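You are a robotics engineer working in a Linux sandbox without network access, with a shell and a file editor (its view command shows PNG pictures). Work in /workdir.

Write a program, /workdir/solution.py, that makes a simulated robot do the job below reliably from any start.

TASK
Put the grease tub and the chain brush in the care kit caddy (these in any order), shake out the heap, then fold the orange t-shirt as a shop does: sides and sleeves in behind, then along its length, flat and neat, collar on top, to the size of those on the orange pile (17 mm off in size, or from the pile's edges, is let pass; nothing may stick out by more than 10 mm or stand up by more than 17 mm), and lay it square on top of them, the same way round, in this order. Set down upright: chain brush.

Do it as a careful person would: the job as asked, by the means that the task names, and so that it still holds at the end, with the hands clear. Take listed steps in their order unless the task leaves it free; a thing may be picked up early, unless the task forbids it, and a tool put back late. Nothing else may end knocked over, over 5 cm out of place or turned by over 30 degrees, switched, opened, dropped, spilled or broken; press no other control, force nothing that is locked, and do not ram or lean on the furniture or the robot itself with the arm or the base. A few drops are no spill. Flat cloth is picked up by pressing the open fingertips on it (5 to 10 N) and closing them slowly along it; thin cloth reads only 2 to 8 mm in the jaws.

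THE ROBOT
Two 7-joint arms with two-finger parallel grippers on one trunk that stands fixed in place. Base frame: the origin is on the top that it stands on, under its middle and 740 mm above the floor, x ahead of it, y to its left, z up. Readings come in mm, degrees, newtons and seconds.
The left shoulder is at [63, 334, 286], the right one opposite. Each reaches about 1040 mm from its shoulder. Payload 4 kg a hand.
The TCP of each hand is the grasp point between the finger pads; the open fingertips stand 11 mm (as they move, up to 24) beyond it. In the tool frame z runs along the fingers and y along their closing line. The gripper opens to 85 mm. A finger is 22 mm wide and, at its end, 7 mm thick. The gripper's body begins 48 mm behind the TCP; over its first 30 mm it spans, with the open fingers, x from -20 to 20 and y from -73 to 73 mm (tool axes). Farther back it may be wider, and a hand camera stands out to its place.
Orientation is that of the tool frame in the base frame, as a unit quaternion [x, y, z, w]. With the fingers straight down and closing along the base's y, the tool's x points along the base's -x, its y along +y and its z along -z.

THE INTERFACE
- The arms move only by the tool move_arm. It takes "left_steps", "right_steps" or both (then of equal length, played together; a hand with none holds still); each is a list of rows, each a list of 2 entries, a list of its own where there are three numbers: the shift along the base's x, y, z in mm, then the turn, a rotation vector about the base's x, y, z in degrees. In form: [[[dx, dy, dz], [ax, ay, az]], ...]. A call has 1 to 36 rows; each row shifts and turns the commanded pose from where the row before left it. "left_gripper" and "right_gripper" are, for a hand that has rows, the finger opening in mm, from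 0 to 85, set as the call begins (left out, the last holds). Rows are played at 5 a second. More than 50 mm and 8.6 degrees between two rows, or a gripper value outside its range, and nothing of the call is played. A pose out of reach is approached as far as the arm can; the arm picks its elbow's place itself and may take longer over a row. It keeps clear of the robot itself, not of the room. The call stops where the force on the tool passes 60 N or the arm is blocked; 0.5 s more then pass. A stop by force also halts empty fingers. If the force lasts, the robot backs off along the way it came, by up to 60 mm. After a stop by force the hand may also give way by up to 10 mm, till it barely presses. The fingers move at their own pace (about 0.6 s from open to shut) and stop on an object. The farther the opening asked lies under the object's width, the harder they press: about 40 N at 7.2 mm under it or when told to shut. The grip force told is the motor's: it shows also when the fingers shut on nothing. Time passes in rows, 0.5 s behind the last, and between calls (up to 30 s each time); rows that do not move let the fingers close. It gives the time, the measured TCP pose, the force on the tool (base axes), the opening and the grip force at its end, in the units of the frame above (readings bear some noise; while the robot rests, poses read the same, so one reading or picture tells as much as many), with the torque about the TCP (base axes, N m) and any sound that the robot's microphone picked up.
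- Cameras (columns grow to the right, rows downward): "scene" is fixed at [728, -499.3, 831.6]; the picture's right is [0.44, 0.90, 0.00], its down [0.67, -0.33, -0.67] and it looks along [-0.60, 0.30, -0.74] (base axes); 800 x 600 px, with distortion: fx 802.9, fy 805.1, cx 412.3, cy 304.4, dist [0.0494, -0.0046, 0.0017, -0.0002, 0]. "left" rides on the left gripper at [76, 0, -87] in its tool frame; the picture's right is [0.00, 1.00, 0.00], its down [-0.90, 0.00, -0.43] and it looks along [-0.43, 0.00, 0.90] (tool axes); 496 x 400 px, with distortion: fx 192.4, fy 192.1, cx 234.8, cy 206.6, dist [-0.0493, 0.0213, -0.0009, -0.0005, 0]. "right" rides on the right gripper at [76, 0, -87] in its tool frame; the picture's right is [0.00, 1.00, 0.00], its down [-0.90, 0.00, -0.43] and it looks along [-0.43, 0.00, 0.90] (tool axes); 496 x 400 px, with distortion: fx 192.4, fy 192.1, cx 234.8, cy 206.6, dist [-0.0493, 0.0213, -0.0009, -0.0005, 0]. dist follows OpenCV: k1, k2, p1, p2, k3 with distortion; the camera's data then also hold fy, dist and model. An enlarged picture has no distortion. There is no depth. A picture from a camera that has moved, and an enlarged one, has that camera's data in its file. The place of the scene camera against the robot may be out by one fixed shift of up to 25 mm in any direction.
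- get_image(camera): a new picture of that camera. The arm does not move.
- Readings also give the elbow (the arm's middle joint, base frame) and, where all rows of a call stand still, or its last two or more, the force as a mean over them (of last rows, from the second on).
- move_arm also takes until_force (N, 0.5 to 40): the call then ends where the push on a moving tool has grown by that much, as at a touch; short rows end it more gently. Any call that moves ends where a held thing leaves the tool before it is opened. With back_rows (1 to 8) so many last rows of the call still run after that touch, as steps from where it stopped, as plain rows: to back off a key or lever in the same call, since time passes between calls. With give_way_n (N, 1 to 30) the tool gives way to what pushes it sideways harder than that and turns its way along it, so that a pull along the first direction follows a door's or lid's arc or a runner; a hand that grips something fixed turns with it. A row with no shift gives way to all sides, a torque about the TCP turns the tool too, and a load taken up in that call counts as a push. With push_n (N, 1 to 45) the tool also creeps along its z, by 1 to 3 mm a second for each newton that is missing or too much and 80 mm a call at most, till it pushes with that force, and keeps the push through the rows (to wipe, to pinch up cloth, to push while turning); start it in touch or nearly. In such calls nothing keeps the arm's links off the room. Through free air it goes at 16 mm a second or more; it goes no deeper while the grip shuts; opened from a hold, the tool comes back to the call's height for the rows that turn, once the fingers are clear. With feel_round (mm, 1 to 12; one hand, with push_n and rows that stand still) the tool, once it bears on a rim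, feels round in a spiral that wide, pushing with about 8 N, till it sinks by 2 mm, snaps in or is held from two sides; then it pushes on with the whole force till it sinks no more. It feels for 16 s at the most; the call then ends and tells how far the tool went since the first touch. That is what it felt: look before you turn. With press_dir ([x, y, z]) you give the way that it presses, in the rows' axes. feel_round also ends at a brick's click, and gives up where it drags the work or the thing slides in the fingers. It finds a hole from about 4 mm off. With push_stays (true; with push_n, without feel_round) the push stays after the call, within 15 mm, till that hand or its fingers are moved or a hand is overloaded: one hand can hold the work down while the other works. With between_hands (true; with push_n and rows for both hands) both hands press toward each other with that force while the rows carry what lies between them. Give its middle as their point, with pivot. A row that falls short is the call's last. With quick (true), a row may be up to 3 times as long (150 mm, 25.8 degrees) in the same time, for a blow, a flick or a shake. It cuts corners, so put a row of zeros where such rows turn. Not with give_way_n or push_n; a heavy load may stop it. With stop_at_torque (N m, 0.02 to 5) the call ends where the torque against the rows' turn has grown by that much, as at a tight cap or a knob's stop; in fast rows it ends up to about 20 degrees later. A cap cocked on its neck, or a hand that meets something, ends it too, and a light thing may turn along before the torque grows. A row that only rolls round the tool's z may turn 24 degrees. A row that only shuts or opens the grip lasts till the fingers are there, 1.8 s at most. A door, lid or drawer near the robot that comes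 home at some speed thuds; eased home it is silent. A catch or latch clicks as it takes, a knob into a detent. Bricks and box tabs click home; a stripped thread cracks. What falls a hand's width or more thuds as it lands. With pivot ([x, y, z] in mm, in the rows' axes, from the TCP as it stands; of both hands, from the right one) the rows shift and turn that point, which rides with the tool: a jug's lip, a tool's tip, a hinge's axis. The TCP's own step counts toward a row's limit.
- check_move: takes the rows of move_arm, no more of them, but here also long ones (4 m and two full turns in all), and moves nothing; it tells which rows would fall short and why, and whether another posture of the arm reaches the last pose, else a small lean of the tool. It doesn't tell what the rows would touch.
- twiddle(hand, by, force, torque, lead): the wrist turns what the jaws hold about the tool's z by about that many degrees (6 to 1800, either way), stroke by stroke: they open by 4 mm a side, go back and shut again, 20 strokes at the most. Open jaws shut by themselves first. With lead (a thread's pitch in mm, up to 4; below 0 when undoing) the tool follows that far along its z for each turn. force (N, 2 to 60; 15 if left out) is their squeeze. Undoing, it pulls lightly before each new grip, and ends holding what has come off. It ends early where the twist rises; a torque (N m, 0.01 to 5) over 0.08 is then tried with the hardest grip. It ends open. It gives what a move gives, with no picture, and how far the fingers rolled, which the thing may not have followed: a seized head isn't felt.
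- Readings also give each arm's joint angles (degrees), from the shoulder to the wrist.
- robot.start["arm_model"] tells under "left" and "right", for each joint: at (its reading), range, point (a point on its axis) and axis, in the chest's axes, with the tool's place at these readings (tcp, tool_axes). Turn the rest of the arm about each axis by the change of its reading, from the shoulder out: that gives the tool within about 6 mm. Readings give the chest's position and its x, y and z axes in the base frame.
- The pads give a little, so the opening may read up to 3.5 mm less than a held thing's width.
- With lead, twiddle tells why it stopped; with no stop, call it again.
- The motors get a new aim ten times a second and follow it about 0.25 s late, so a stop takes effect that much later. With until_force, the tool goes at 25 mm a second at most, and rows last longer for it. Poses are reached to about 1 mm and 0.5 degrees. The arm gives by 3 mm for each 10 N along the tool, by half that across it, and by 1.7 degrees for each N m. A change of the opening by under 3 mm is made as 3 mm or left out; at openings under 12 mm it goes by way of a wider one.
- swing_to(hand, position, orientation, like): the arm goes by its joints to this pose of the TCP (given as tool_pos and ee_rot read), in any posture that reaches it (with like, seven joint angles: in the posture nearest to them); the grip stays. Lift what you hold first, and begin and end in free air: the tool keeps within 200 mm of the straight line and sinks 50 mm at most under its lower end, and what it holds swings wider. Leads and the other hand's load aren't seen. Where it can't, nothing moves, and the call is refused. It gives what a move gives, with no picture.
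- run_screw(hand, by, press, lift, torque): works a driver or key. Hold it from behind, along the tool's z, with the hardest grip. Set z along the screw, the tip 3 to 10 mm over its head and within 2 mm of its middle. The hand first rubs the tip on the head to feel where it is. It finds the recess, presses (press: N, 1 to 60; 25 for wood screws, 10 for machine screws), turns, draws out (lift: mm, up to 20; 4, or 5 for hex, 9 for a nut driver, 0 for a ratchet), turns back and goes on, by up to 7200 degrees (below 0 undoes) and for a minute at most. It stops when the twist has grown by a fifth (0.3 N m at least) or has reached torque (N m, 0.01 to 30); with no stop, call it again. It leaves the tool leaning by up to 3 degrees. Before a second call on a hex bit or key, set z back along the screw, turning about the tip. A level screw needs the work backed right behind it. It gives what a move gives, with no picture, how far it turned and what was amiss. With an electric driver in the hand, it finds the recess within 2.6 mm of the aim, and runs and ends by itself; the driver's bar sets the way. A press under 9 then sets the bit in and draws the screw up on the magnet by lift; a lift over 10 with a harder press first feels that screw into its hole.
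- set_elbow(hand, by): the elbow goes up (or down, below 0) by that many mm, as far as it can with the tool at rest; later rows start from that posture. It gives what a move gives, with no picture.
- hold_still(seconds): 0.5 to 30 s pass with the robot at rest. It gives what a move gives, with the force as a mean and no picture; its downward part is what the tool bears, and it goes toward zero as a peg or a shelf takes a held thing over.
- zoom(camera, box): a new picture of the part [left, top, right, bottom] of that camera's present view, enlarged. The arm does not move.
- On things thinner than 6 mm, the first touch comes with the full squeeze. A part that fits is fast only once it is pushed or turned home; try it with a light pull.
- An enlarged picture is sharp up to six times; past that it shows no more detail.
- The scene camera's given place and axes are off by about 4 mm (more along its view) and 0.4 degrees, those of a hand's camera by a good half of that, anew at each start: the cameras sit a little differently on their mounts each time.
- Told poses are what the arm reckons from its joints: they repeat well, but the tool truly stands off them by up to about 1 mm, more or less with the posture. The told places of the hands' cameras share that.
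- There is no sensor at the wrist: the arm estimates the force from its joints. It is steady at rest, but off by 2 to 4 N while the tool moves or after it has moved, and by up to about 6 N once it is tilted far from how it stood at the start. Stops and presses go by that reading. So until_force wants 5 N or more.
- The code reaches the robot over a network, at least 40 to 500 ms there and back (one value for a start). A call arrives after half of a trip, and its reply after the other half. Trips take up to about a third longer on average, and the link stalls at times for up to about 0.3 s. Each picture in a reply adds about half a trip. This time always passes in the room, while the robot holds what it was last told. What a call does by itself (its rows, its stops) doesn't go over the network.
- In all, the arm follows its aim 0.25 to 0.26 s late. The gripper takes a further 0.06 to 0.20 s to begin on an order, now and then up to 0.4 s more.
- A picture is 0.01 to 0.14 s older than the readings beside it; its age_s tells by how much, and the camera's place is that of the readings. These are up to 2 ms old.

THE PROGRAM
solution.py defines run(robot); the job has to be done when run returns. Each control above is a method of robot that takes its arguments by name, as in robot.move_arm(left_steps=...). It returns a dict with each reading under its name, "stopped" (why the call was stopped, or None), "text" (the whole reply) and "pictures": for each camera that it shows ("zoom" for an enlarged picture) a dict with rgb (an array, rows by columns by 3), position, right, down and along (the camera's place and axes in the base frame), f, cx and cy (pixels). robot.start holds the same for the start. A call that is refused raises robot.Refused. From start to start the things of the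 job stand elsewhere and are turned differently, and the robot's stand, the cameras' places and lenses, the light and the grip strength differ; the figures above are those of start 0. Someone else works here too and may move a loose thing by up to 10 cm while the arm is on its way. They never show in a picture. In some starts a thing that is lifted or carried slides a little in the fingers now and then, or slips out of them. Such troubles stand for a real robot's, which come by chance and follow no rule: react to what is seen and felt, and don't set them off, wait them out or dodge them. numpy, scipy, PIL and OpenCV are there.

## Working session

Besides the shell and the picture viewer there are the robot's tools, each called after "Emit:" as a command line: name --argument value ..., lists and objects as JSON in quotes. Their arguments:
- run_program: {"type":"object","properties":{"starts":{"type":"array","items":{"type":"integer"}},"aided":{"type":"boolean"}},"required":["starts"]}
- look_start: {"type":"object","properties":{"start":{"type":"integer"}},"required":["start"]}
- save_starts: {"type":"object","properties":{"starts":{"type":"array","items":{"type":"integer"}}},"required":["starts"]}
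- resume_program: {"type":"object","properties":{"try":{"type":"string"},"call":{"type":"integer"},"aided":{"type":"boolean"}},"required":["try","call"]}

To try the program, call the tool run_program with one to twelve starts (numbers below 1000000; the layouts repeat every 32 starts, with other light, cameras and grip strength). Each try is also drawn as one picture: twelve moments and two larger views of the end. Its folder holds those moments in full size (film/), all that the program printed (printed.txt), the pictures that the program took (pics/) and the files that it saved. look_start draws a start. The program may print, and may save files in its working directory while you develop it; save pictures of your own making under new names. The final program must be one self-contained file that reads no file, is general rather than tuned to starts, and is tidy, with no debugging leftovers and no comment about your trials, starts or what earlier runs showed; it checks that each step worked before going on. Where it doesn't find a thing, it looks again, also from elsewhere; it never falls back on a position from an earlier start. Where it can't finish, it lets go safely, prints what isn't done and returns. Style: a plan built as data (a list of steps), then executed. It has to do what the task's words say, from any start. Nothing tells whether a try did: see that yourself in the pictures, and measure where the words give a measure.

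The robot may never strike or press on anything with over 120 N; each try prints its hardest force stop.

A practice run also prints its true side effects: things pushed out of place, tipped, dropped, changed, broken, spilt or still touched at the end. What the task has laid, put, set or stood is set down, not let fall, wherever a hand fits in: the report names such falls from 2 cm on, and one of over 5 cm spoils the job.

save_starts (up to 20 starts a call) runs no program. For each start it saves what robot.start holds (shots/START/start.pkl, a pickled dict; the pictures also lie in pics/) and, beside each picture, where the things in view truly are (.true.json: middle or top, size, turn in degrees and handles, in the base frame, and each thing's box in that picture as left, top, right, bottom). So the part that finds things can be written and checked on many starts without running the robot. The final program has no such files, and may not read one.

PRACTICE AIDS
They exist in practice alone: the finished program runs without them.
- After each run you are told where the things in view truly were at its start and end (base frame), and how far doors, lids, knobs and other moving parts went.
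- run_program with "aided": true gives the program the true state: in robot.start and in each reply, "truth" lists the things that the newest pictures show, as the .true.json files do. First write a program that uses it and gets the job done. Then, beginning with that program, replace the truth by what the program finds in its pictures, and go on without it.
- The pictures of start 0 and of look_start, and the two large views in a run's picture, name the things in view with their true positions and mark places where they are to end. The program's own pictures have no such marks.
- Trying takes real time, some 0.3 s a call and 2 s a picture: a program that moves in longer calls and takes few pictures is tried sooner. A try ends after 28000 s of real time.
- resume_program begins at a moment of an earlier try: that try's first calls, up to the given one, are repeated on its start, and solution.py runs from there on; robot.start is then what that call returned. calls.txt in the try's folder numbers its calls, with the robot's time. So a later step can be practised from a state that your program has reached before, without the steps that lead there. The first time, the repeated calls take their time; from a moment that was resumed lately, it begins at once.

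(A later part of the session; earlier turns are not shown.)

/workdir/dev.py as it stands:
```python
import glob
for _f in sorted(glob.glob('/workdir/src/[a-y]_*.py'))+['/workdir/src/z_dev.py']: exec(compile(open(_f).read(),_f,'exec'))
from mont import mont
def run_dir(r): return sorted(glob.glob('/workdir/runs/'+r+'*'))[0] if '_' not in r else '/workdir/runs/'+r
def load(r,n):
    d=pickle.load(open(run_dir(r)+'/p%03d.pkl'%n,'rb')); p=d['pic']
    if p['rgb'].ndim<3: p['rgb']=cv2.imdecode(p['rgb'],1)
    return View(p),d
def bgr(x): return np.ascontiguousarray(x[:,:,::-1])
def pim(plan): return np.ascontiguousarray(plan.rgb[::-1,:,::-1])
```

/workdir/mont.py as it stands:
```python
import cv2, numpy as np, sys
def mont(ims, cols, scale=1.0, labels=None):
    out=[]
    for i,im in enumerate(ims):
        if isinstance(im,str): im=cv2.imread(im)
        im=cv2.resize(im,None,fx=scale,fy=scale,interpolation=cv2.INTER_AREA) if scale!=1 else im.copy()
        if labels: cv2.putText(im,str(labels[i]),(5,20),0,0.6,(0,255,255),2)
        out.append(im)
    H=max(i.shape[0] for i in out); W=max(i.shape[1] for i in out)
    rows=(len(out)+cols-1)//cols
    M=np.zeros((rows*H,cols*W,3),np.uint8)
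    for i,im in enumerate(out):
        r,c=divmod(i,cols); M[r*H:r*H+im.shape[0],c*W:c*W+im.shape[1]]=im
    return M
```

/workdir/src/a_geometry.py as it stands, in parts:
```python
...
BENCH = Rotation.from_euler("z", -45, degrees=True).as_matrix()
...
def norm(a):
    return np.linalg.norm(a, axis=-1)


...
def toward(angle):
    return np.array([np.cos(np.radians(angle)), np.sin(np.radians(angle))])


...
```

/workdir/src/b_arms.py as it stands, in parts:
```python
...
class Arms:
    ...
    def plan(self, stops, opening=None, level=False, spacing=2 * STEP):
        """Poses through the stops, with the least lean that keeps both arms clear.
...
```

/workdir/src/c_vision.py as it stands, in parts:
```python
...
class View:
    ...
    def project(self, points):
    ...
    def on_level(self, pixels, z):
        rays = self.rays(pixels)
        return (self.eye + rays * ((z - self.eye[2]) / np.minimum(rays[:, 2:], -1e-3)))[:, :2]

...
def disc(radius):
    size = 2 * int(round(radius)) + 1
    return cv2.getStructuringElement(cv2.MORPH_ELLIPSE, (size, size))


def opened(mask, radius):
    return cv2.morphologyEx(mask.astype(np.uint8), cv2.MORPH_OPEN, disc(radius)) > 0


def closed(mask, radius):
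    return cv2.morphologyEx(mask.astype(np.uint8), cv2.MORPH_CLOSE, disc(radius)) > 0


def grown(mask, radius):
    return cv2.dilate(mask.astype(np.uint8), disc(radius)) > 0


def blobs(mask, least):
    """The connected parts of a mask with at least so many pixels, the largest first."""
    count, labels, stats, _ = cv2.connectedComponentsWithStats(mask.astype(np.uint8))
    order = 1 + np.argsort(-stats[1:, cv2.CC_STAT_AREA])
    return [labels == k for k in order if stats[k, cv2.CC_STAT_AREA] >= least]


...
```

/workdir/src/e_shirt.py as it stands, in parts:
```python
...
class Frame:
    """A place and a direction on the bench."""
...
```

Emit:
run_program --starts '[32,33,34,35,40,45,49,53,60,61,62,63]' --aided true

```text
start 32: the program ran to its end; ended at 18 s after 15 calls; force stops 0; side effects: none; picture: runs/028_start32/film.png
truly, at the start (base frame, mm): grease tub middle [244.0, -254.0, 19.0], turned -53.0 degrees; care kit caddy top [268.0, -436.0, 4.0], turned -45.0 degrees; chain brush middle [182.0, -317.0, 18.0], turned -50.0 degrees; orange t-shirt middle [267.0, 55.0, 22.0], its own corners (two of the hem, then the upper outer ends) [[224.0, 89.0, 3.0], [274.0, 54.0, 2.0], [227.0, -3.0, 1.0], [350.0, 146.0, 2.0]], the middle of its top edge [320.0, 30.0, 2.0], 22% lying open; care kit caddy middle [299.0, -405.0, 11.0], turned -45.0 degrees; wash bottle middle [329.0, -170.0, 49.0], turned -45.0 degrees; yellow polishing cloth middle [482.0, -190.0, 16.0], its own corners [[506.0, -205.0, 1.0], [440.0, -266.0, 1.0], [548.0, -249.0, 48.0], [583.0, -112.0, 1.0]], 27% lying open; oil bottle middle [285.0, -214.0, 44.0], turned -45.0 degrees
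truly, at the end (base frame, mm): grease tub middle [244.0, -254.0, 19.0], turned -53.0 degrees; care kit caddy top [268.0, -436.0, 4.0], turned -45.0 degrees; chain brush middle [182.0, -317.0, 18.0], turned -50.0 degrees; orange t-shirt middle [267.0, 55.0, 22.0], its own corners (two of the hem, then the upper outer ends) [[224.0, 89.0, 3.0], [274.0, 54.0, 2.0], [227.0, -3.0, 1.0], [350.0, 146.0, 2.0]], the middle of its top edge [320.0, 30.0, 2.0], 22% lying open; bottle cap middle [142.0, -357.0, 10.0], turned -45.0 degrees; bottle cap middle [108.0, -391.0, 10.0], turned -45.0 degrees; oil bottle middle [285.0, -214.0, 44.0], turned -45.0 degrees; care kit caddy middle [299.0, -405.0, 11.0], turned -45.0 degrees; folded orange t-shirt middle [-243.0, 289.0, 52.0], turned -61.0 degrees; folded orange t-shirt middle [-231.0, 289.0, 31.0], turned -60.0 degrees; wash bottle middle [329.0, -170.0, 49.0], turned -45.0 degrees; folded orange t-shirt middle [-241.0, 292.0, 10.0], turned -63.0 degrees; yellow polishing cloth middle [482.0, -190.0, 16.0], its own corners [[506.0, -205.0, 1.0], [440.0, -266.0, 1.0], [548.0, -249.0, 48.0], [583.0, -112.0, 1.0]], 27% lying open

start 33: the program ran to its end; ended at 24 s after 16 calls; force stops 0; side effects: none; picture: runs/028_start33/film.png
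truly, at the start (base frame, mm): grease tub middle [354.0, -359.0, 19.0], turned -55.0 degrees; care kit caddy top [375.0, -542.0, 4.0], turned -45.0 degrees; chain brush middle [296.0, -424.0, 18.0], turned -60.0 degrees; orange t-shirt middle [402.0, -88.0, 22.0], its own corners (two of the hem, then the upper outer ends) [[354.0, -59.0, 3.0], [409.0, -89.0, 2.0], [368.0, -150.0, 1.0], [473.0, 12.0, 2.0]], the middle of its top edge [457.0, -107.0, 2.0], 22% lying open; care kit caddy middle [405.0, -511.0, 11.0], turned -45.0 degrees; oil bottle middle [391.0, -320.0, 44.0], turned -45.0 degrees; wash bottle middle [435.0, -276.0, 49.0], turned -45.0 degrees; bottle cap middle [248.0, -463.0, 10.0], turned -45.0 degrees; bottle cap middle [214.0, -497.0, 10.0], turned -45.0 degrees; yellow polishing cloth middle [588.0, -296.0, 16.0], its own corners [[612.0, -311.0, 1.0], [546.0, -372.0, 1.0], [654.0, -355.0, 48.0], [689.0, -218.0, 1.0]], 27% lying open
truly, at the end (base frame, mm): grease tub middle [354.0, -359.0, 19.0], turned -55.0 degrees; care kit caddy top [375.0, -542.0, 4.0], turned -45.0 degrees; chain brush middle [296.0, -424.0, 18.0], turned -60.0 degrees; orange t-shirt middle [402.0, -88.0, 22.0], its own corners (two of the hem, then the upper outer ends) [[354.0, -59.0, 3.0], [409.0, -89.0, 2.0], [368.0, -150.0, 1.0], [473.0, 12.0, 2.0]], the middle of its top edge [457.0, -107.0, 2.0], 22% lying open; bottle cap middle [248.0, -463.0, 10.0], turned -45.0 degrees; bottle cap middle [214.0, -497.0, 10.0], turned -45.0 degrees; oil bottle middle [391.0, -320.0, 44.0], turned -45.0 degrees; care kit caddy middle [405.0, -511.0, 11.0], turned -45.0 degrees; folded orange t-shirt middle [-188.0, 80.0, 52.0], turned -54.0 degrees; folded orange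 t-shirt middle [-174.0, 80.0, 31.0], turned -53.0 degrees; wash bottle middle [435.0, -276.0, 49.0], turned -45.0 degrees; folded orange t-shirt middle [-182.0, 79.0, 10.0], turned -55.0 degrees; yellow polishing cloth middle [588.0, -296.0, 16.0], its own corners [[612.0, -311.0, 1.0], [546.0, -372.0, 1.0], [654.0, -355.0, 48.0], [689.0, -218.0, 1.0]], 27% lying open

start 34: the program ran to its end; ended at 28 s after 16 calls; force stops 0; side effects: none; picture: runs/028_start34/film.png
truly, at the start (base frame, mm): grease tub middle [289.0, -304.0, 19.0], turned -46.0 degrees; care kit caddy top [304.0, -471.0, 4.0], turned -45.0 degrees; chain brush middle [212.0, -334.0, 18.0], turned -53.0 degrees; orange t-shirt middle [325.0, 12.0, 22.0], its own corners (two of the hem, then the upper outer ends) [[270.0, 20.0, 3.0], [331.0, 15.0, 2.0], [319.0, -58.0, 1.0], [350.0, 133.0, 2.0]], the middle of its top edge [382.0, 17.0, 2.0], 22% lying open; care kit caddy middle [334.0, -441.0, 11.0], turned -45.0 degrees; wash bottle middle [364.0, -206.0, 49.0], turned -45.0 degrees; oil bottle middle [320.0, -250.0, 44.0], turned -45.0 degrees; yellow polishing cloth middle [517.0, -226.0, 16.0], its own corners [[541.0, -240.0, 1.0], [475.0, -301.0, 1.0], [583.0, -285.0, 48.0], [618.0, -148.0, 1.0]], 27% lying open; bottle cap middle [177.0, -392.0, 10.0], turned -45.0 degrees; bottle cap middle [144.0, -426.0, 10.0], turned -45.0 degrees
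truly, at the end (base frame, mm): grease tub middle [289.0, -304.0, 19.0], turned -46.0 degrees; care kit caddy top [304.0, -471.0, 4.0], turned -45.0 degrees; chain brush middle [212.0, -334.0, 18.0], turned -53.0 degrees; orange t-shirt middle [325.0, 12.0, 22.0], its own corners (two of the hem, then the upper outer ends) [[270.0, 20.0, 3.0], [331.0, 15.0, 2.0], [319.0, -58.0, 1.0], [350.0, 133.0, 2.0]], the middle of its top edge [382.0, 17.0, 2.0], 22% lying open; bottle cap middle [177.0, -392.0, 10.0], turned -45.0 degrees; bottle cap middle [144.0, -426.0, 10.0], turned -45.0 degrees; oil bottle middle [320.0, -250.0, 44.0], turned -45.0 degrees; care kit caddy middle [334.0, -441.0, 11.0], turned -45.0 degrees; folded orange t-shirt middle [-156.0, 198.0, 52.0], turned -70.0 degrees; wash bottle middle [364.0, -206.0, 49.0], turned -45.0 degrees; folded orange t-shirt middle [-148.0, 201.0, 31.0], turned -68.0 degrees; folded orange t-shirt middle [-158.0, 205.0, 10.0], turned -71.0 degrees; yellow polishing cloth middle [517.0, -226.0, 16.0], its own corners [[541.0, -240.0, 1.0], [475.0, -301.0, 1.0], [583.0, -285.0, 48.0], [618.0, -148.0, 1.0]], 27% lying open

start 35: the program ran to its end; ended at 23 s after 15 calls; force stops 0; side effects: none; picture: runs/028_start35/film.png
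truly, at the start (base frame, mm): grease tub middle [246.0, -273.0, 19.0], turned -40.0 degrees; care kit caddy top [268.0, -436.0, 4.0], turned -45.0 degrees; chain brush middle [191.0, -322.0, 18.0], turned -43.0 degrees; orange t-shirt middle [372.0, 0.0, 22.0], its own corners (two of the hem, then the upper outer ends) [[321.0, 22.0, 3.0], [379.0, 1.0, 2.0], [347.0, -66.0, 1.0], [429.0, 109.0, 2.0]], the middle of its top edge [429.0, -11.0, 2.0], 22% lying open; care kit caddy middle [299.0, -405.0, 11.0], turned -45.0 degrees; wash bottle middle [329.0, -170.0, 49.0], turned -45.0 degrees; yellow polishing cloth middle [482.0, -190.0, 16.0], its own corners [[506.0, -205.0, 1.0], [440.0, -266.0, 1.0], [548.0, -249.0, 48.0], [583.0, -112.0, 1.0]], 27% lying open; oil bottle middle [285.0, -214.0, 44.0], turned -45.0 degrees; bottle cap middle [142.0, -357.0, 10.0], turned -45.0 degrees
truly, at the end (base frame, mm): grease tub middle [246.0, -273.0, 19.0], turned -40.0 degrees; care kit caddy top [268.0, -436.0, 4.0], turned -45.0 degrees; chain brush middle [191.0, -322.0, 18.0], turned -43.0 degrees; orange t-shirt middle [372.0, 0.0, 22.0], its own corners (two of the hem, then the upper outer ends) [[321.0, 22.0, 3.0], [379.0, 1.0, 2.0], [347.0, -66.0, 1.0], [429.0, 109.0, 2.0]], the middle of its top edge [429.0, -11.0, 2.0], 22% lying open; bottle cap middle [142.0, -357.0, 10.0], turned -45.0 degrees; bottle cap middle [108.0, -391.0, 10.0], turned -45.0 degrees; oil bottle middle [285.0, -214.0, 44.0], turned -45.0 degrees; care kit caddy middle [299.0, -405.0, 11.0], turned -45.0 degrees; folded orange t-shirt middle [-214.0, 232.0, 52.0], turned -45.0 degrees; wash bottle middle [329.0, -170.0, 49.0], turned -45.0 degrees; folded orange t-shirt middle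 [-204.0, 240.0, 31.0], turned -44.0 degrees; folded orange t-shirt middle [-213.0, 236.0, 10.0], turned -46.0 degrees; yellow polishing cloth middle [482.0, -190.0, 16.0], its own corners [[506.0, -205.0, 1.0], [440.0, -266.0, 1.0], [548.0, -249.0, 48.0], [583.0, -112.0, 1.0]], 27% lying open

start 40: the program ran to its end; ended at 18 s after 15 calls; force stops 0; side effects: none; picture: runs/028_start40/film.png
truly, at the start (base frame, mm): grease tub middle [302.0, -320.0, 19.0], turned -44.0 degrees; care kit caddy top [339.0, -507.0, 4.0], turned -45.0 degrees; chain brush middle [260.0, -393.0, 18.0], turned -39.0 degrees; orange t-shirt middle [348.0, -29.0, 22.0], its own corners (two of the hem, then the upper outer ends) [[299.0, -3.0, 3.0], [355.0, -28.0, 2.0], [319.0, -93.0, 1.0], [412.0, 76.0, 2.0]], the middle of its top edge [404.0, -44.0, 2.0], 22% lying open; care kit caddy middle [370.0, -476.0, 11.0], turned -45.0 degrees; wash bottle middle [400.0, -241.0, 49.0], turned -45.0 degrees; bottle cap middle [213.0, -428.0, 10.0], turned -45.0 degrees; oil bottle middle [356.0, -285.0, 44.0], turned -45.0 degrees; bottle cap middle [179.0, -462.0, 10.0], turned -45.0 degrees; yellow polishing cloth middle [553.0, -261.0, 16.0], its own corners [[577.0, -275.0, 1.0], [511.0, -337.0, 1.0], [618.0, -320.0, 48.0], [653.0, -183.0, 1.0]], 27% lying open
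truly, at the end (base frame, mm): grease tub middle [302.0, -320.0, 19.0], turned -44.0 degrees; care kit caddy top [339.0, -507.0, 4.0], turned -45.0 degrees; chain brush middle [260.0, -393.0, 18.0], turned -39.0 degrees; orange t-shirt middle [348.0, -29.0, 22.0], its own corners (two of the hem, then the upper outer ends) [[299.0, -3.0, 3.0], [355.0, -28.0, 2.0], [319.0, -93.0, 1.0], [412.0, 76.0, 2.0]], the middle of its top edge [404.0, -44.0, 2.0], 22% lying open; bottle cap middle [213.0, -428.0, 10.0], turned -45.0 degrees; bottle cap middle [179.0, -462.0, 10.0], turned -45.0 degrees; oil bottle middle [356.0, -285.0, 44.0], turned -45.0 degrees; care kit caddy middle [370.0, -476.0, 11.0], turned -45.0 degrees; folded orange t-shirt middle [-191.0, 121.0, 52.0], turned -70.0 degrees; folded orange t-shirt middle [-184.0, 123.0, 31.0], turned -69.0 degrees; wash bottle middle [400.0, -241.0, 49.0], turned -45.0 degrees; folded orange t-shirt middle [-193.0, 127.0, 10.0], turned -71.0 degrees; yellow polishing cloth middle [553.0, -261.0, 16.0], its own corners [[577.0, -275.0, 1.0], [511.0, -337.0, 1.0], [618.0, -320.0, 48.0], [653.0, -183.0, 1.0]], 27% lying open

start 45: the program ran to its end; ended at 24 s after 15 calls; force stops 0; side effects: none; picture: runs/028_start45/film.png
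truly, at the start (base frame, mm): grease tub middle [274.0, -301.0, 19.0], turned -55.0 degrees; care kit caddy top [304.0, -471.0, 4.0], turned -45.0 degrees; chain brush middle [239.0, -363.0, 18.0], turned -43.0 degrees; orange t-shirt middle [337.0, 16.0, 22.0], its own corners (two of the hem, then the upper outer ends) [[290.0, 47.0, 3.0], [344.0, 16.0, 2.0], [301.0, -44.0, 1.0], [411.0, 115.0, 2.0]], the middle of its top edge [391.0, -4.0, 2.0], 22% lying open; wash bottle middle [364.0, -206.0, 49.0], turned -45.0 degrees; care kit caddy middle [334.0, -441.0, 11.0], turned -45.0 degrees; yellow polishing cloth middle [517.0, -226.0, 16.0], its own corners [[541.0, -240.0, 1.0], [475.0, -301.0, 1.0], [583.0, -285.0, 48.0], [618.0, -148.0, 1.0]], 27% lying open; oil bottle middle [320.0, -250.0, 44.0], turned -45.0 degrees
truly, at the end (base frame, mm): grease tub middle [274.0, -301.0, 19.0], turned -55.0 degrees; care kit caddy top [304.0, -471.0, 4.0], turned -45.0 degrees; chain brush middle [239.0, -363.0, 18.0], turned -43.0 degrees; orange t-shirt middle [337.0, 16.0, 22.0], its own corners (two of the hem, then the upper outer ends) [[290.0, 47.0, 3.0], [344.0, 16.0, 2.0], [301.0, -44.0, 1.0], [411.0, 115.0, 2.0]], the middle of its top edge [391.0, -4.0, 2.0], 22% lying open; bottle cap middle [177.0, -392.0, 10.0], turned -45.0 degrees; bottle cap middle [144.0, -426.0, 10.0], turned -45.0 degrees; care kit caddy middle [334.0, -441.0, 11.0], turned -45.0 degrees; oil bottle middle [320.0, -250.0, 44.0], turned -45.0 degrees; folded orange t-shirt middle [-226.0, 162.0, 52.0], turned -60.0 degrees; folded orange t-shirt middle [-214.0, 162.0, 31.0], turned -59.0 degrees; wash bottle middle [364.0, -206.0, 49.0], turned -45.0 degrees; folded orange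 t-shirt middle [-223.0, 164.0, 10.0], turned -61.0 degrees; yellow polishing cloth middle [517.0, -226.0, 16.0], its own corners [[541.0, -240.0, 1.0], [475.0, -301.0, 1.0], [583.0, -285.0, 48.0], [618.0, -148.0, 1.0]], 27% lying open

start 49: the program ran to its end; ended at 19 s after 15 calls; force stops 0; side effects: none; picture: runs/028_start49/film.png
truly, at the start (base frame, mm): grease tub middle [356.0, -370.0, 19.0], turned -90.0 degrees; care kit caddy top [375.0, -542.0, 4.0], turned -45.0 degrees; chain brush middle [293.0, -427.0, 18.0], turned -72.0 degrees; orange t-shirt middle [448.0, -73.0, 22.0], its own corners (two of the hem, then the upper outer ends) [[399.0, -47.0, 3.0], [455.0, -72.0, 2.0], [420.0, -137.0, 1.0], [512.0, 33.0, 2.0]], the middle of its top edge [504.0, -87.0, 2.0], 22% lying open; bottle cap middle [214.0, -497.0, 10.0], turned -45.0 degrees; bottle cap middle [248.0, -463.0, 10.0], turned -45.0 degrees; wash bottle middle [435.0, -276.0, 49.0], turned -45.0 degrees; oil bottle middle [391.0, -320.0, 44.0], turned -45.0 degrees; care kit caddy middle [405.0, -511.0, 11.0], turned -45.0 degrees
truly, at the end (base frame, mm): grease tub middle [356.0, -370.0, 19.0], turned -90.0 degrees; care kit caddy top [375.0, -542.0, 4.0], turned -45.0 degrees; chain brush middle [293.0, -427.0, 18.0], turned -72.0 degrees; orange t-shirt middle [448.0, -73.0, 22.0], its own corners (two of the hem, then the upper outer ends) [[399.0, -47.0, 3.0], [455.0, -72.0, 2.0], [420.0, -137.0, 1.0], [512.0, 33.0, 2.0]], the middle of its top edge [504.0, -87.0, 2.0], 22% lying open; bottle cap middle [248.0, -463.0, 10.0], turned -45.0 degrees; bottle cap middle [214.0, -497.0, 10.0], turned -45.0 degrees; oil bottle middle [391.0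, -320.0, 44.0], turned -45.0 degrees; care kit caddy middle [405.0, -511.0, 11.0], turned -45.0 degrees; folded orange t-shirt middle [-141.0, 156.0, 52.0], turned -23.0 degrees; folded orange t-shirt middle [-133.0, 162.0, 31.0], turned -22.0 degrees; wash bottle middle [435.0, -276.0, 49.0], turned -45.0 degrees; folded orange t-shirt middle [-141.0, 160.0, 10.0], turned -24.0 degrees; yellow polishing cloth middle [588.0, -296.0, 16.0], its own corners [[612.0, -311.0, 1.0], [546.0, -372.0, 1.0], [654.0, -355.0, 48.0], [689.0, -218.0, 1.0]], 27% lying open

start 53: the program ran to its end; ended at 17 s after 15 calls; force stops 0; side effects: none; picture: runs/028_start53/film.png
truly, at the start (base frame, mm): grease tub middle [274.0, -288.0, 19.0], turned -48.0 degrees; care kit caddy top [304.0, -471.0, 4.0], turned -45.0 degrees; chain brush middle [219.0, -344.0, 18.0], turned -59.0 degrees; orange t-shirt middle [324.0, -4.0, 22.0], its own corners (two of the hem, then the upper outer ends) [[268.0, -5.0, 3.0], [330.0, -1.0, 2.0], [328.0, -74.0, 1.0], [331.0, 119.0, 1.0]], the middle of its top edge [380.0, 9.0, 2.0], 22% lying open; care kit caddy middle [335.0, -440.0, 11.0], turned -45.0 degrees; wash bottle middle [364.0, -206.0, 49.0], turned -45.0 degrees; yellow polishing cloth middle [517.0, -225.0, 16.0], its own corners [[541.0, -240.0, 1.0], [476.0, -301.0, 1.0], [583.0, -285.0, 48.0], [618.0, -147.0, 1.0]], 27% lying open; oil bottle middle [320.0, -250.0, 44.0], turned -45.0 degrees; bottle cap middle [178.0, -392.0, 10.0], turned -45.0 degrees; bottle cap middle [144.0, -426.0, 10.0], turned -45.0 degrees
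truly, at the end (base frame, mm): grease tub middle [274.0, -288.0, 19.0], turned -48.0 degrees; care kit caddy top [304.0, -471.0, 4.0], turned -45.0 degrees; chain brush middle [219.0, -344.0, 18.0], turned -59.0 degrees; orange t-shirt middle [324.0, -4.0, 22.0], its own corners (two of the hem, then the upper outer ends) [[268.0, -5.0, 3.0], [330.0, -1.0, 2.0], [328.0, -74.0, 1.0], [331.0, 119.0, 1.0]], the middle of its top edge [380.0, 9.0, 2.0], 22% lying open; bottle cap middle [178.0, -392.0, 10.0], turned -45.0 degrees; bottle cap middle [144.0, -426.0, 10.0], turned -45.0 degrees; oil bottle middle [320.0, -250.0, 44.0], turned -45.0 degrees; care kit caddy middle [335.0, -440.0, 11.0], turned -45.0 degrees; folded orange t-shirt middle [-230.0, 180.0, 52.0], turned -27.0 degrees; wash bottle middle [364.0, -206.0, 49.0], turned -45.0 degrees; folded orange t-shirt middle [-223.0, 188.0, 31.0], turned -26.0 degrees; folded orange t-shirt middle [-232.0, 187.0, 10.0], turned -29.0 degrees; yellow polishing cloth middle [517.0, -225.0, 16.0], its own corners [[541.0, -240.0, 1.0], [476.0, -301.0, 1.0], [583.0, -285.0, 48.0], [618.0, -147.0, 1.0]], 27% lying open

start 60: the program ran to its end; ended at 22 s after 16 calls; force stops 0; side effects: none; picture: runs/028_start60/film.png
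truly, at the start (base frame, mm): grease tub middle [277.0, -297.0, 19.0], turned -163.0 degrees; care kit caddy top [304.0, -471.0, 4.0], turned -45.0 degrees; chain brush middle [228.0, -352.0, 18.0], turned 147.0 degrees; orange t-shirt middle [379.0, -30.0, 22.0], its own corners (two of the hem, then the upper outer ends) [[326.0, -14.0, 3.0], [386.0, -28.0, 2.0], [362.0, -98.0, 1.0], [423.0, 85.0, 2.0]], the middle of its top edge [437.0, -34.0, 2.0], 22% lying open; care kit caddy middle [334.0, -441.0, 11.0], turned -45.0 degrees; wash bottle middle [364.0, -206.0, 49.0], turned -45.0 degrees; oil bottle middle [320.0, -250.0, 44.0], turned -45.0 degrees; yellow polishing cloth middle [517.0, -226.0, 16.0], its own corners [[541.0, -240.0, 1.0], [475.0, -301.0, 1.0], [583.0, -285.0, 48.0], [618.0, -148.0, 1.0]], 27% lying open; bottle cap middle [177.0, -392.0, 10.0], turned -45.0 degrees; bottle cap middle [144.0, -426.0, 10.0], turned -45.0 degrees
truly, at the end (base frame, mm): grease tub middle [277.0, -297.0, 19.0], turned -163.0 degrees; care kit caddy top [304.0, -471.0, 4.0], turned -45.0 degrees; chain brush middle [228.0, -352.0, 18.0], turned 147.0 degrees; orange t-shirt middle [379.0, -30.0, 22.0], its own corners (two of the hem, then the upper outer ends) [[326.0, -14.0, 3.0], [386.0, -28.0, 2.0], [362.0, -98.0, 1.0], [423.0, 85.0, 2.0]], the middle of its top edge [437.0, -34.0, 2.0], 22% lying open; bottle cap middle [177.0, -392.0, 10.0], turned -45.0 degrees; bottle cap middle [144.0, -426.0, 10.0], turned -45.0 degrees; oil bottle middle [320.0, -250.0, 44.0], turned -45.0 degrees; care kit caddy middle [334.0, -441.0, 11.0], turned -45.0 degrees; folded orange t-shirt middle [-231.0, 178.0, 52.0], turned -59.0 degrees; folded orange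 t-shirt middle [-218.0, 177.0, 31.0], turned -58.0 degrees; wash bottle middle [364.0, -206.0, 49.0], turned -45.0 degrees; folded orange t-shirt middle [-228.0, 180.0, 10.0], turned -61.0 degrees; yellow polishing cloth middle [517.0, -226.0, 16.0], its own corners [[541.0, -240.0, 1.0], [475.0, -301.0, 1.0], [583.0, -285.0, 48.0], [618.0, -148.0, 1.0]], 27% lying open

start 61: the program ran to its end; ended at 24 s after 15 calls; force stops 0; side effects: none; picture: runs/028_start61/film.png
truly, at the start (base frame, mm): grease tub middle [285.0, -303.0, 19.0], turned -41.0 degrees; care kit caddy top [304.0, -471.0, 4.0], turned -45.0 degrees; chain brush middle [206.0, -336.0, 18.0], turned -121.0 degrees; orange t-shirt middle [354.0, 29.0, 22.0], its own corners (two of the hem, then the upper outer ends) [[303.0, 51.0, 3.0], [361.0, 30.0, 2.0], [329.0, -37.0, 1.0], [411.0, 138.0, 2.0]], the middle of its top edge [411.0, 18.0, 2.0], 22% lying open; care kit caddy middle [335.0, -440.0, 11.0], turned -45.0 degrees; oil bottle middle [320.0, -250.0, 44.0], turned -45.0 degrees; bottle cap middle [178.0, -392.0, 10.0], turned -45.0 degrees; wash bottle middle [364.0, -206.0, 49.0], turned -45.0 degrees; yellow polishing cloth middle [517.0, -225.0, 16.0], its own corners [[541.0, -240.0, 1.0], [476.0, -301.0, 1.0], [583.0, -285.0, 48.0], [618.0, -147.0, 1.0]], 27% lying open; bottle cap middle [144.0, -426.0, 10.0], turned -45.0 degrees
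truly, at the end (base frame, mm): grease tub middle [285.0, -303.0, 19.0], turned -41.0 degrees; care kit caddy top [304.0, -471.0, 4.0], turned -45.0 degrees; chain brush middle [206.0, -336.0, 18.0], turned -121.0 degrees; orange t-shirt middle [354.0, 29.0, 22.0], its own corners (two of the hem, then the upper outer ends) [[303.0, 51.0, 3.0], [361.0, 30.0, 2.0], [329.0, -37.0, 1.0], [411.0, 138.0, 2.0]], the middle of its top edge [411.0, 18.0, 2.0], 22% lying open; bottle cap middle [178.0, -392.0, 10.0], turned -45.0 degrees; bottle cap middle [144.0, -426.0, 10.0], turned -45.0 degrees; oil bottle middle [320.0, -250.0, 44.0], turned -45.0 degrees; care kit caddy middle [335.0, -440.0, 11.0], turned -45.0 degrees; folded orange t-shirt middle [-221.0, 143.0, 52.0], turned -58.0 degrees; folded orange t-shirt middle [-208.0, 142.0, 31.0], turned -57.0 degrees; folded orange t-shirt middle [-217.0, 145.0, 10.0], turned -60.0 degrees; yellow polishing cloth middle [517.0, -225.0, 16.0], its own corners [[541.0, -240.0, 1.0], [476.0, -301.0, 1.0], [583.0, -285.0, 48.0], [618.0, -147.0, 1.0]], 27% lying open

start 62: the program ran to its end; ended at 28 s after 16 calls; force stops 0; side effects: none; picture: runs/028_start62/film.png
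truly, at the start (base frame, mm): grease tub middle [273.0, -294.0, 19.0], turned -81.0 degrees; care kit caddy top [304.0, -471.0, 4.0], turned -45.0 degrees; chain brush middle [205.0, -340.0, 18.0], turned -41.0 degrees; orange t-shirt middle [306.0, 16.0, 22.0], its own corners (two of the hem, then the upper outer ends) [[262.0, 49.0, 3.0], [314.0, 15.0, 2.0], [268.0, -43.0, 1.0], [386.0, 109.0, 2.0]], the middle of its top edge [359.0, -8.0, 2.0], 22% lying open; care kit caddy middle [335.0, -440.0, 11.0], turned -45.0 degrees; oil bottle middle [320.0, -250.0, 44.0], turned -45.0 degrees; wash bottle middle [364.0, -206.0, 49.0], turned -45.0 degrees; yellow polishing cloth middle [517.0, -225.0, 16.0], its own corners [[541.0, -240.0, 1.0], [476.0, -301.0, 1.0], [583.0, -285.0, 48.0], [618.0, -147.0, 1.0]], 27% lying open; bottle cap middle [178.0, -392.0, 10.0], turned -45.0 degrees; bottle cap middle [144.0, -426.0, 10.0], turned -45.0 degrees
truly, at the end (base frame, mm): grease tub middle [273.0, -294.0, 19.0], turned -81.0 degrees; care kit caddy top [304.0, -471.0, 4.0], turned -45.0 degrees; chain brush middle [205.0, -340.0, 18.0], turned -41.0 degrees; orange t-shirt middle [306.0, 16.0, 22.0], its own corners (two of the hem, then the upper outer ends) [[262.0, 49.0, 3.0], [314.0, 15.0, 2.0], [268.0, -43.0, 1.0], [386.0, 109.0, 2.0]], the middle of its top edge [359.0, -8.0, 2.0], 22% lying open; bottle cap middle [178.0, -392.0, 10.0], turned -45.0 degrees; bottle cap middle [144.0, -426.0, 10.0], turned -45.0 degrees; oil bottle middle [320.0, -250.0, 44.0], turned -45.0 degrees; care kit caddy middle [335.0, -440.0, 11.0], turned -45.0 degrees; folded orange t-shirt middle [-210.0, 174.0, 52.0], turned -27.0 degrees; folded orange t-shirt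 middle [-203.0, 182.0, 31.0], turned -26.0 degrees; wash bottle middle [364.0, -206.0, 49.0], turned -45.0 degrees; folded orange t-shirt middle [-212.0, 181.0, 10.0], turned -28.0 degrees; yellow polishing cloth middle [517.0, -225.0, 16.0], its own corners [[541.0, -240.0, 1.0], [476.0, -301.0, 1.0], [583.0, -285.0, 48.0], [618.0, -147.0, 1.0]], 27% lying open

start 63: the program ran to its end; ended at 28 s after 16 calls; force stops 0; side effects: none; picture: runs/028_start63/film.png
truly, at the start (base frame, mm): grease tub middle [291.0, -299.0, 19.0], turned -44.0 degrees; care kit caddy top [304.0, -471.0, 4.0], turned -45.0 degrees; chain brush middle [235.0, -352.0, 18.0], turned -38.0 degrees; orange t-shirt middle [319.0, -14.0, 22.0], its own corners (two of the hem, then the upper outer ends) [[270.0, 13.0, 3.0], [326.0, -14.0, 2.0], [288.0, -77.0, 1.0], [385.0, 90.0, 1.0]], the middle of its top edge [374.0, -30.0, 2.0], 22% lying open; care kit caddy middle [335.0, -440.0, 11.0], turned -45.0 degrees; oil bottle middle [320.0, -250.0, 44.0], turned -45.0 degrees; wash bottle middle [364.0, -206.0, 49.0], turned -45.0 degrees; bottle cap middle [178.0, -392.0, 10.0], turned -45.0 degrees; yellow polishing cloth middle [517.0, -225.0, 16.0], its own corners [[541.0, -240.0, 1.0], [476.0, -301.0, 1.0], [583.0, -285.0, 48.0], [618.0, -147.0, 1.0]], 27% lying open; bottle cap middle [144.0, -426.0, 10.0], turned -45.0 degrees
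truly, at the end (base frame, mm): grease tub middle [291.0, -299.0, 19.0], turned -44.0 degrees; care kit caddy top [304.0, -471.0, 4.0], turned -45.0 degrees; chain brush middle [235.0, -352.0, 18.0], turned -38.0 degrees; orange t-shirt middle [319.0, -14.0, 22.0], its own corners (two of the hem, then the upper outer ends) [[270.0, 13.0, 3.0], [326.0, -14.0, 2.0], [288.0, -77.0, 1.0], [385.0, 90.0, 1.0]], the middle of its top edge [374.0, -30.0, 2.0], 22% lying open; bottle cap middle [178.0, -392.0, 10.0], turned -45.0 degrees; bottle cap middle [144.0, -426.0, 10.0], turned -45.0 degrees; oil bottle middle [320.0, -250.0, 44.0], turned -45.0 degrees; care kit caddy middle [335.0, -440.0, 11.0], turned -45.0 degrees; folded orange t-shirt middle [-210.0, 205.0, 52.0], turned -55.0 degrees; wash bottle middle [364.0, -206.0, 49.0], turned -45.0 degrees; folded orange t-shirt middle [-196.0, 204.0, 31.0], turned -54.0 degrees; folded orange t-shirt middle [-205.0, 205.0, 10.0], turned -57.0 degrees; yellow polishing cloth middle [517.0, -225.0, 16.0], its own corners [[541.0, -240.0, 1.0], [476.0, -301.0, 1.0], [583.0, -285.0, 48.0], [618.0, -147.0, 1.0]], 27% lying open
```

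```bash
cd /workdir; cut -c1-170 runs/028_start32/log.txt | grep -v "pic"; grep -h "TIGHT\|>" runs/028*/log.txt | cut -c1-170;  python3 - <<'EOF'
from dev import *
ims=[];lab=[]
for r in sorted(glob.glob('runs/028_*')):
    v,d=load(r[5:],2); ims.append(pim(v.plan((250,-250),(760,180),30,1.25))); lab.append(r.split('start')[1])
cv2.imwrite('v/a.png',mont(ims,4,1,lab))
EOF
```

```text
#1 l 32 r  5 t7.1 [29, 195, 386, -80, 0, 0] e1.5 F [1, 0, -1] gap 60.3  sw-3 q7 62 
#1 r 32 r  5 t7.1 [491, -78, 358, 90, 0, 0] e1.6 F [-1, 0, 0] gap 60.3  sw-2 q7 60 
#4 swing left [ 54. -11.  -8.  97.  -1.  94.  63.] [145. -11.   0.  97.   0.  94.  20.] 12.0 [-0.  -0.   0.1  0.3 -0.1 -0.1]  gap 60.3
#5 l  2 r  4 t13.0 [-251, 2, 369, -120, 0, 0] e0.4 F [1, 1, 0] gap 60.3  sw0 q7 18 
#7 l  4 r  1 t14.6 [-353, 65, 308, -120, 0, 0] e0.6 F [0, 0, 0] gap 60.3  sw-3 q7 -4 
#10 r  6 r  1 t16.7 [352, -60, 189, 90, 0, 0] e1.0 F [-4, 0, 2] gap 60.3  sw6 q7 36 
#13 r  4 r  1 t18.3 [352, -147, 189, 90, -26, -15] e0.6 F [1, -1, 0] gap 60.3  sw0 q7 62 TIGHT {'itself': (9, 4)}
#13 r  4 r  1 t18.3 [352, -147, 189, 90, -26, -15] e0.6 F [1, -1, 0] gap 60.3  sw0 q7 62 TIGHT {'itself': (9, 4)}
```

View /workdir/v/a.png

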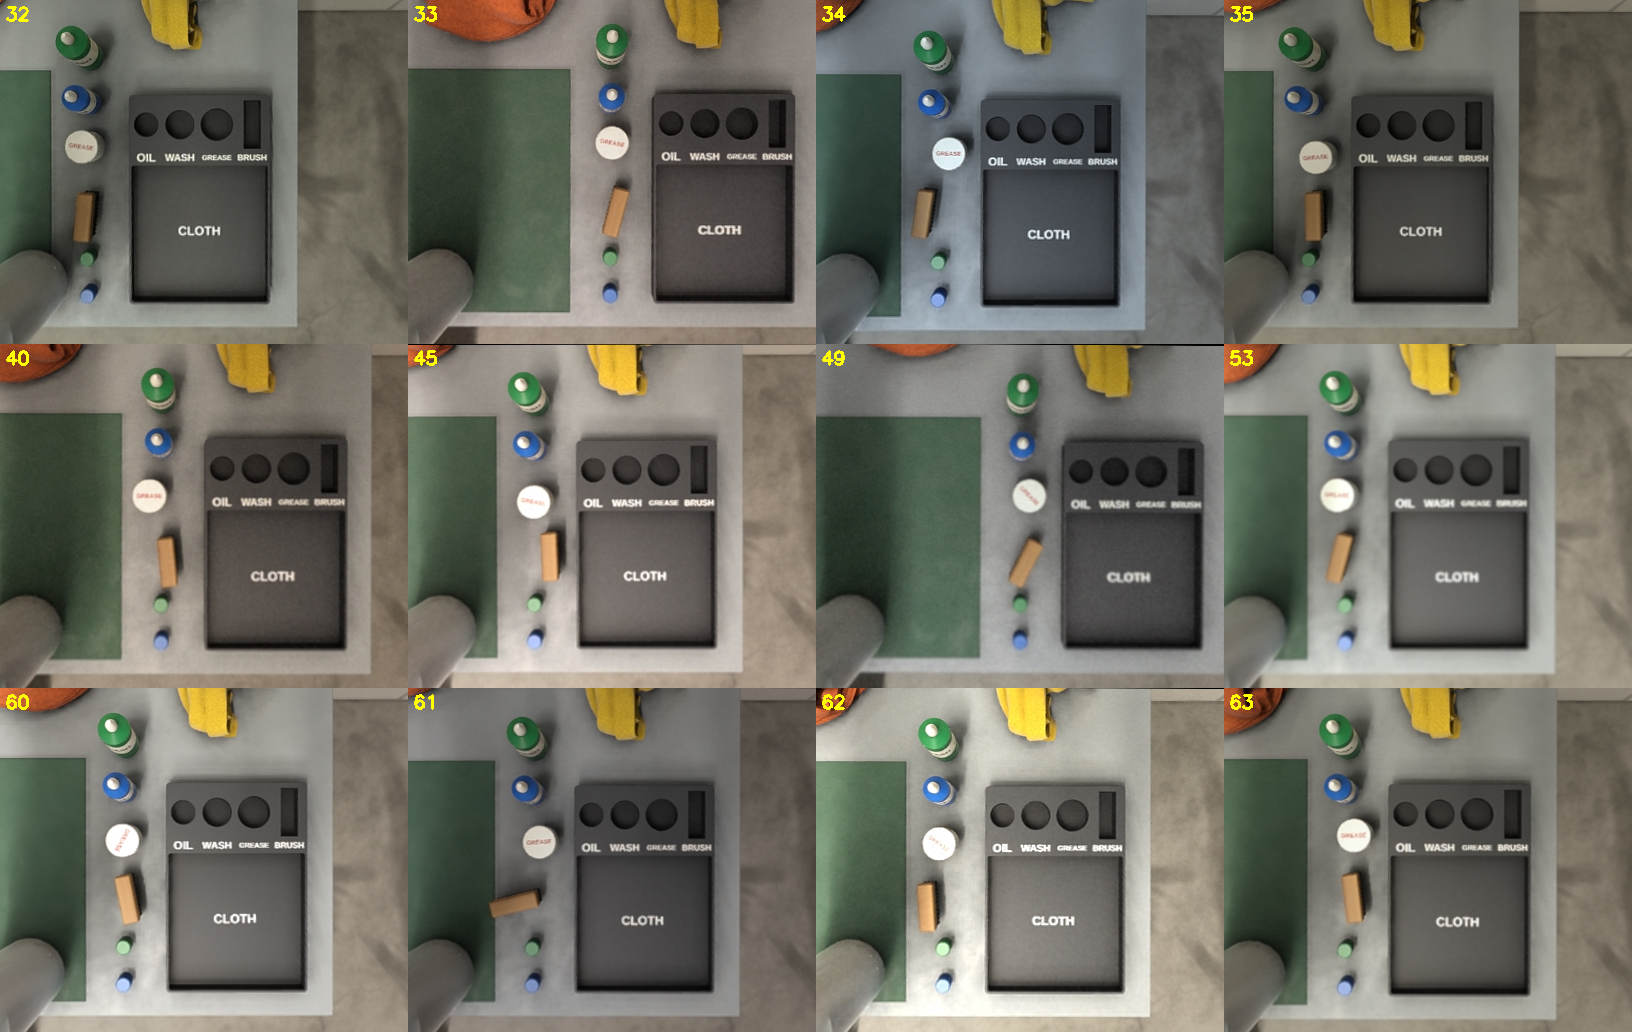

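```bash
cd /workdir && cat > src/f_kit.py <<'EOF'


# ---------------------------------------------------------------------------------------------
# Finding the care kit
# ---------------------------------------------------------------------------------------------
CADDY_SIZE, CADDY_RIM, TRAY_OFFSET, TRAY_HALF, TRAY_FLOOR = (180.0, 268.0), 22.0, -44.0, 85.0, 4.0
BENCH_EDGE = -250.0


def balanced(plan):
    """The plan's colours as shares of the bench top's grey."""
    rgb = cv2.GaussianBlur(plan.rgb, (0, 0), 0.8).astype(np.float32) + 1
    plain = rgb[plan.seen & (rgb.min(2) > 0.7 * rgb.max(2))]
    level = plain.sum(1)
    low, high = np.percentile(level, [70, 92])
    return rgb / np.median(plain[(level >= low) & (level <= high)], 0)


def boxes(plan, mask, least):
    """Middle, direction of the long side, width and length of each patch."""
    for part in blobs(mask & plan.seen & (plan.grid[..., 1] > BENCH_EDGE), least):
        centre, (a, b), angle = cv2.minAreaRect(plan.grid[part].astype(np.float32))
        yield Frame(centre, (angle + 90 * (b > a)) % 180), min(a, b), max(a, b), part


def best_box(plan, mask, size, tolerance):
    found = [(np.hypot(width - size[0], length - size[1]), frame)
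             for frame, width, length, _ in boxes(plan, mask, 0.4 * size[0] * size[1])]
    misfit, frame = min(found, key=lambda item: item[0], default=(np.inf, None))
    return frame if misfit < tolerance else None


def find_caddy(view, low, high):
    plan = view.plan(low, high, CADDY_RIM)
    colour = balanced(plan)
    neutral = colour.min(2) > 0.7 * colour.max(2)
    for darkest in (0.62, 0.52, 0.72, 0.8, 0.44):
        dark = ndimage.binary_fill_holes(opened(closed((colour.max(2) < darkest) & neutral, 2), 3))
        frame = best_box(plan, opened(dark, 25), CADDY_SIZE, 20)
        if frame:
            return frame
    return None


def find_brush(view, low, high, z=35.0):
    """The brush's wooden back."""
    plan = view.plan(low, high, z)
    colour = balanced(plan)
    r, g, b = cv2.split(colour)
    hue = (g - b) / np.maximum(r - b, 0.01)
    wood = opened((r - b > 0.22 * r) & (r > 0.35) & (hue > 0.36) & (hue < 0.74), 3)
    for part in blobs(wood, 500):
        wood[part] = r[part] > 0.82 * np.percentile(r[part], 70)
    return best_box(plan, opened(wood, 2), (20, 60), 16)


def find_tub(view, low, high, z=38.0):
    """The tub's lid: a round patch that is brighter than all round it, with red lettering."""
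    plan = view.plan(low, high, z)
    colour = balanced(plan)
    white = cv2.GaussianBlur(closed_grey(colour.min(2), 3), (0, 0), 0.8)
    steps = []
    for angle in range(0, 360, 15):
        inner, outer = (ndimage.shift(white, -radius * toward(angle)[::-1], order=1, mode="nearest") for radius in (17, 23.5))
        steps.append(np.clip(inner - outer, -0.1, 0.25))
    roundness = np.mean(steps, 0) - 0.5 * np.std(steps, axis=0)
    lettering = cv2.blur(np.clip(colour[..., 0] - colour[..., 1:].max(2), 0, 0.15), (21, 21))
    score = roundness * (cv2.erode(white, disc(14)) > 0.8) * (lettering > 0.003) * plan.seen
    if score.max() < 0.05:
        return None
    peak = plan.grid.reshape(-1, 2)[np.argmax(score)]
    return Frame(plan.grid[(score > 0.9 * score.max()) & (norm(plan.grid - peak) < 8)].mean(0), 90)


def find_bottles(view, low, high):
    """Middles and heights of the green and blue bottles and their caps."""
    plan = view.plan(low, high, 20)
    r, g, b = cv2.split(balanced(plan))
    strong = np.maximum(g, b)
    vivid = opened((strong - r > 0.5 * strong) & (strong - r > 0.17) | (strong - r > 0.24), 2)
    for _, width, length, part in boxes(plan, closed(vivid, 3), 80):
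        if length < 90:
            tall = width > 25
            seen = view.project([*plan.grid[part].mean(0), plan.z])
            yield view.on_level(seen, 58 if tall else 18)[0], 98 if tall else 20
EOF
python3 - <<'EOF'
s=open('src/c_vision.py').read()
s=s.replace('''def grown(''','''def closed_grey(image, radius):
    return cv2.morphologyEx(image, cv2.MORPH_CLOSE, disc(radius))


def grown(''')
open('src/c_vision.py','w').write(s)
EOF
cat > t5.py <<'EOF'
from dev import *
for r in sorted(glob.glob('runs/028_*')):
    out=[]
    for n in (2,7,9):
        v,d=load(r[5:],n); T={t['name']:t for t in load(r[5:],2)[1]['truth'] if 'centre' in t}
        P=lambda k:(BENCH.T@T[k]['centre'])[:2]
        lo,hi=((250,-250),(760,180)) if n==2 else (P('grease tub' if n==7 else 'chain brush')-110,P('grease tub' if n==7 else 'chain brush')+110)
        t0=time.time()
        for k,f in (('care kit caddy',find_caddy),('grease tub',find_tub),('chain brush',find_brush)):
            if n==7 and k!='grease tub' or n==9 and k!='chain brush': continue
            F=f(v,lo,hi)
            out.append(k[:2]+(' None' if F is None else '(%.0f,%.0f,%.0f)'%(*(F.origin-P(k)),(F.angle-T[k]['yaw']-135+90)%180-90 if k!='grease tub' else 0)))
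        if n==2: out.append(str([((c-[P('care kit caddy')[0]-145,0]).round().astype(int).tolist(),h) for c,h in find_bottles(v,lo,hi)]))
    print(r[14:],*out)
EOF
python3 t5.py
```

```text
32 ca(-2,7,0) gr(2,3,0) ch(2,3,2) [([-2, 117], 98), ([2, 52], 98), ([4, -195], 20), ([2, -149], 20)] gr(1,2,0) ch(0,2,-0)
33 ca(-2,11,0) gr(0,4,0) ch(0,4,-0) [([0, 119], 98), ([0, 54], 98), ([0, -194], 20), ([0, -147], 20)] gr(1,4,0) ch(-1,3,1)
34 ca(-4,5,0) gr(-3,-2,0) ch(-2,-3,-0) [([-5, 111], 98), ([-3, 47], 98), ([-3, -199], 20), ([-3, -152], 20)] gr(-2,-2,0) ch(-3,-4,-0)
35 ca(-3,6,0) gr(-0,2,0) ch(-0,2,-2) [([-3, 115], 98), ([0, 51], 98), ([0, -195], 20), ([-1, -149], 20)] gr(-1,2,0) ch(-2,0,-0)
40 ca(-2,8,0) gr(-3,2,0) ch(-4,0,-0) [([-4, 119], 98), ([-3, 53], 98), ([-4, -199], 20), ([-4, -151], 20)] gr(-2,1,0) ch(-3,-0,1)
45 ca(1,8,0) gr(2,1,0) ch(1,1,1) [([-2, 114], 98), ([0, 50], 98), ([3, -197], 20), ([2, -150], 20)] gr(0,0,0) ch(-1,-1,2)
49 ca(-1,8,0) gr(2,-1,0) ch(3,-1,-1) [([3, 112], 98), ([3, 48], 98), ([2, -198], 20), ([2, -150], 20)] gr(2,-1,0) ch(2,-1,0)
53 ca(-4,6,0) gr(-4,-0,0) ch(-5,-0,-0) [([-7, 115], 98), ([-5, 50], 98), ([-4, -199], 20), ([-5, -151], 20)] gr(-3,0,0) ch(-2,-1,-1)
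60 ca(-1,10,0) gr(-2,3,0) ch(-2,2,-1) [([-4, 118], 98), ([-2, 53], 98), ([-1, -196], 20), ([-2, -149], 20)] gr(-2,2,0) ch(-2,1,-0)
61 ca(-2,5,0) gr(-1,-1,0) ch(0,0,0) [([-3, 114], 98), ([-1, 49], 98), ([0, -196], 20), ([-1, -150], 20)] gr(-2,-1,0) ch(-2,-3,1)
62 ca(2,5,0) gr None ch(4,-0,-3) [([1, 113], 98), ([3, 48], 98), ([4, -196], 20)] gr(2,-1,0) ch(1,-2,-4)
63 ca(-3,5,0) gr(-4,0,0) ch(-5,-1,-1) [([-7, 116], 98), ([-5, 51], 98), ([-5, -200], 20), ([-5, -153], 20)] gr(-3,-0,0) ch(-4,-1,1)
```

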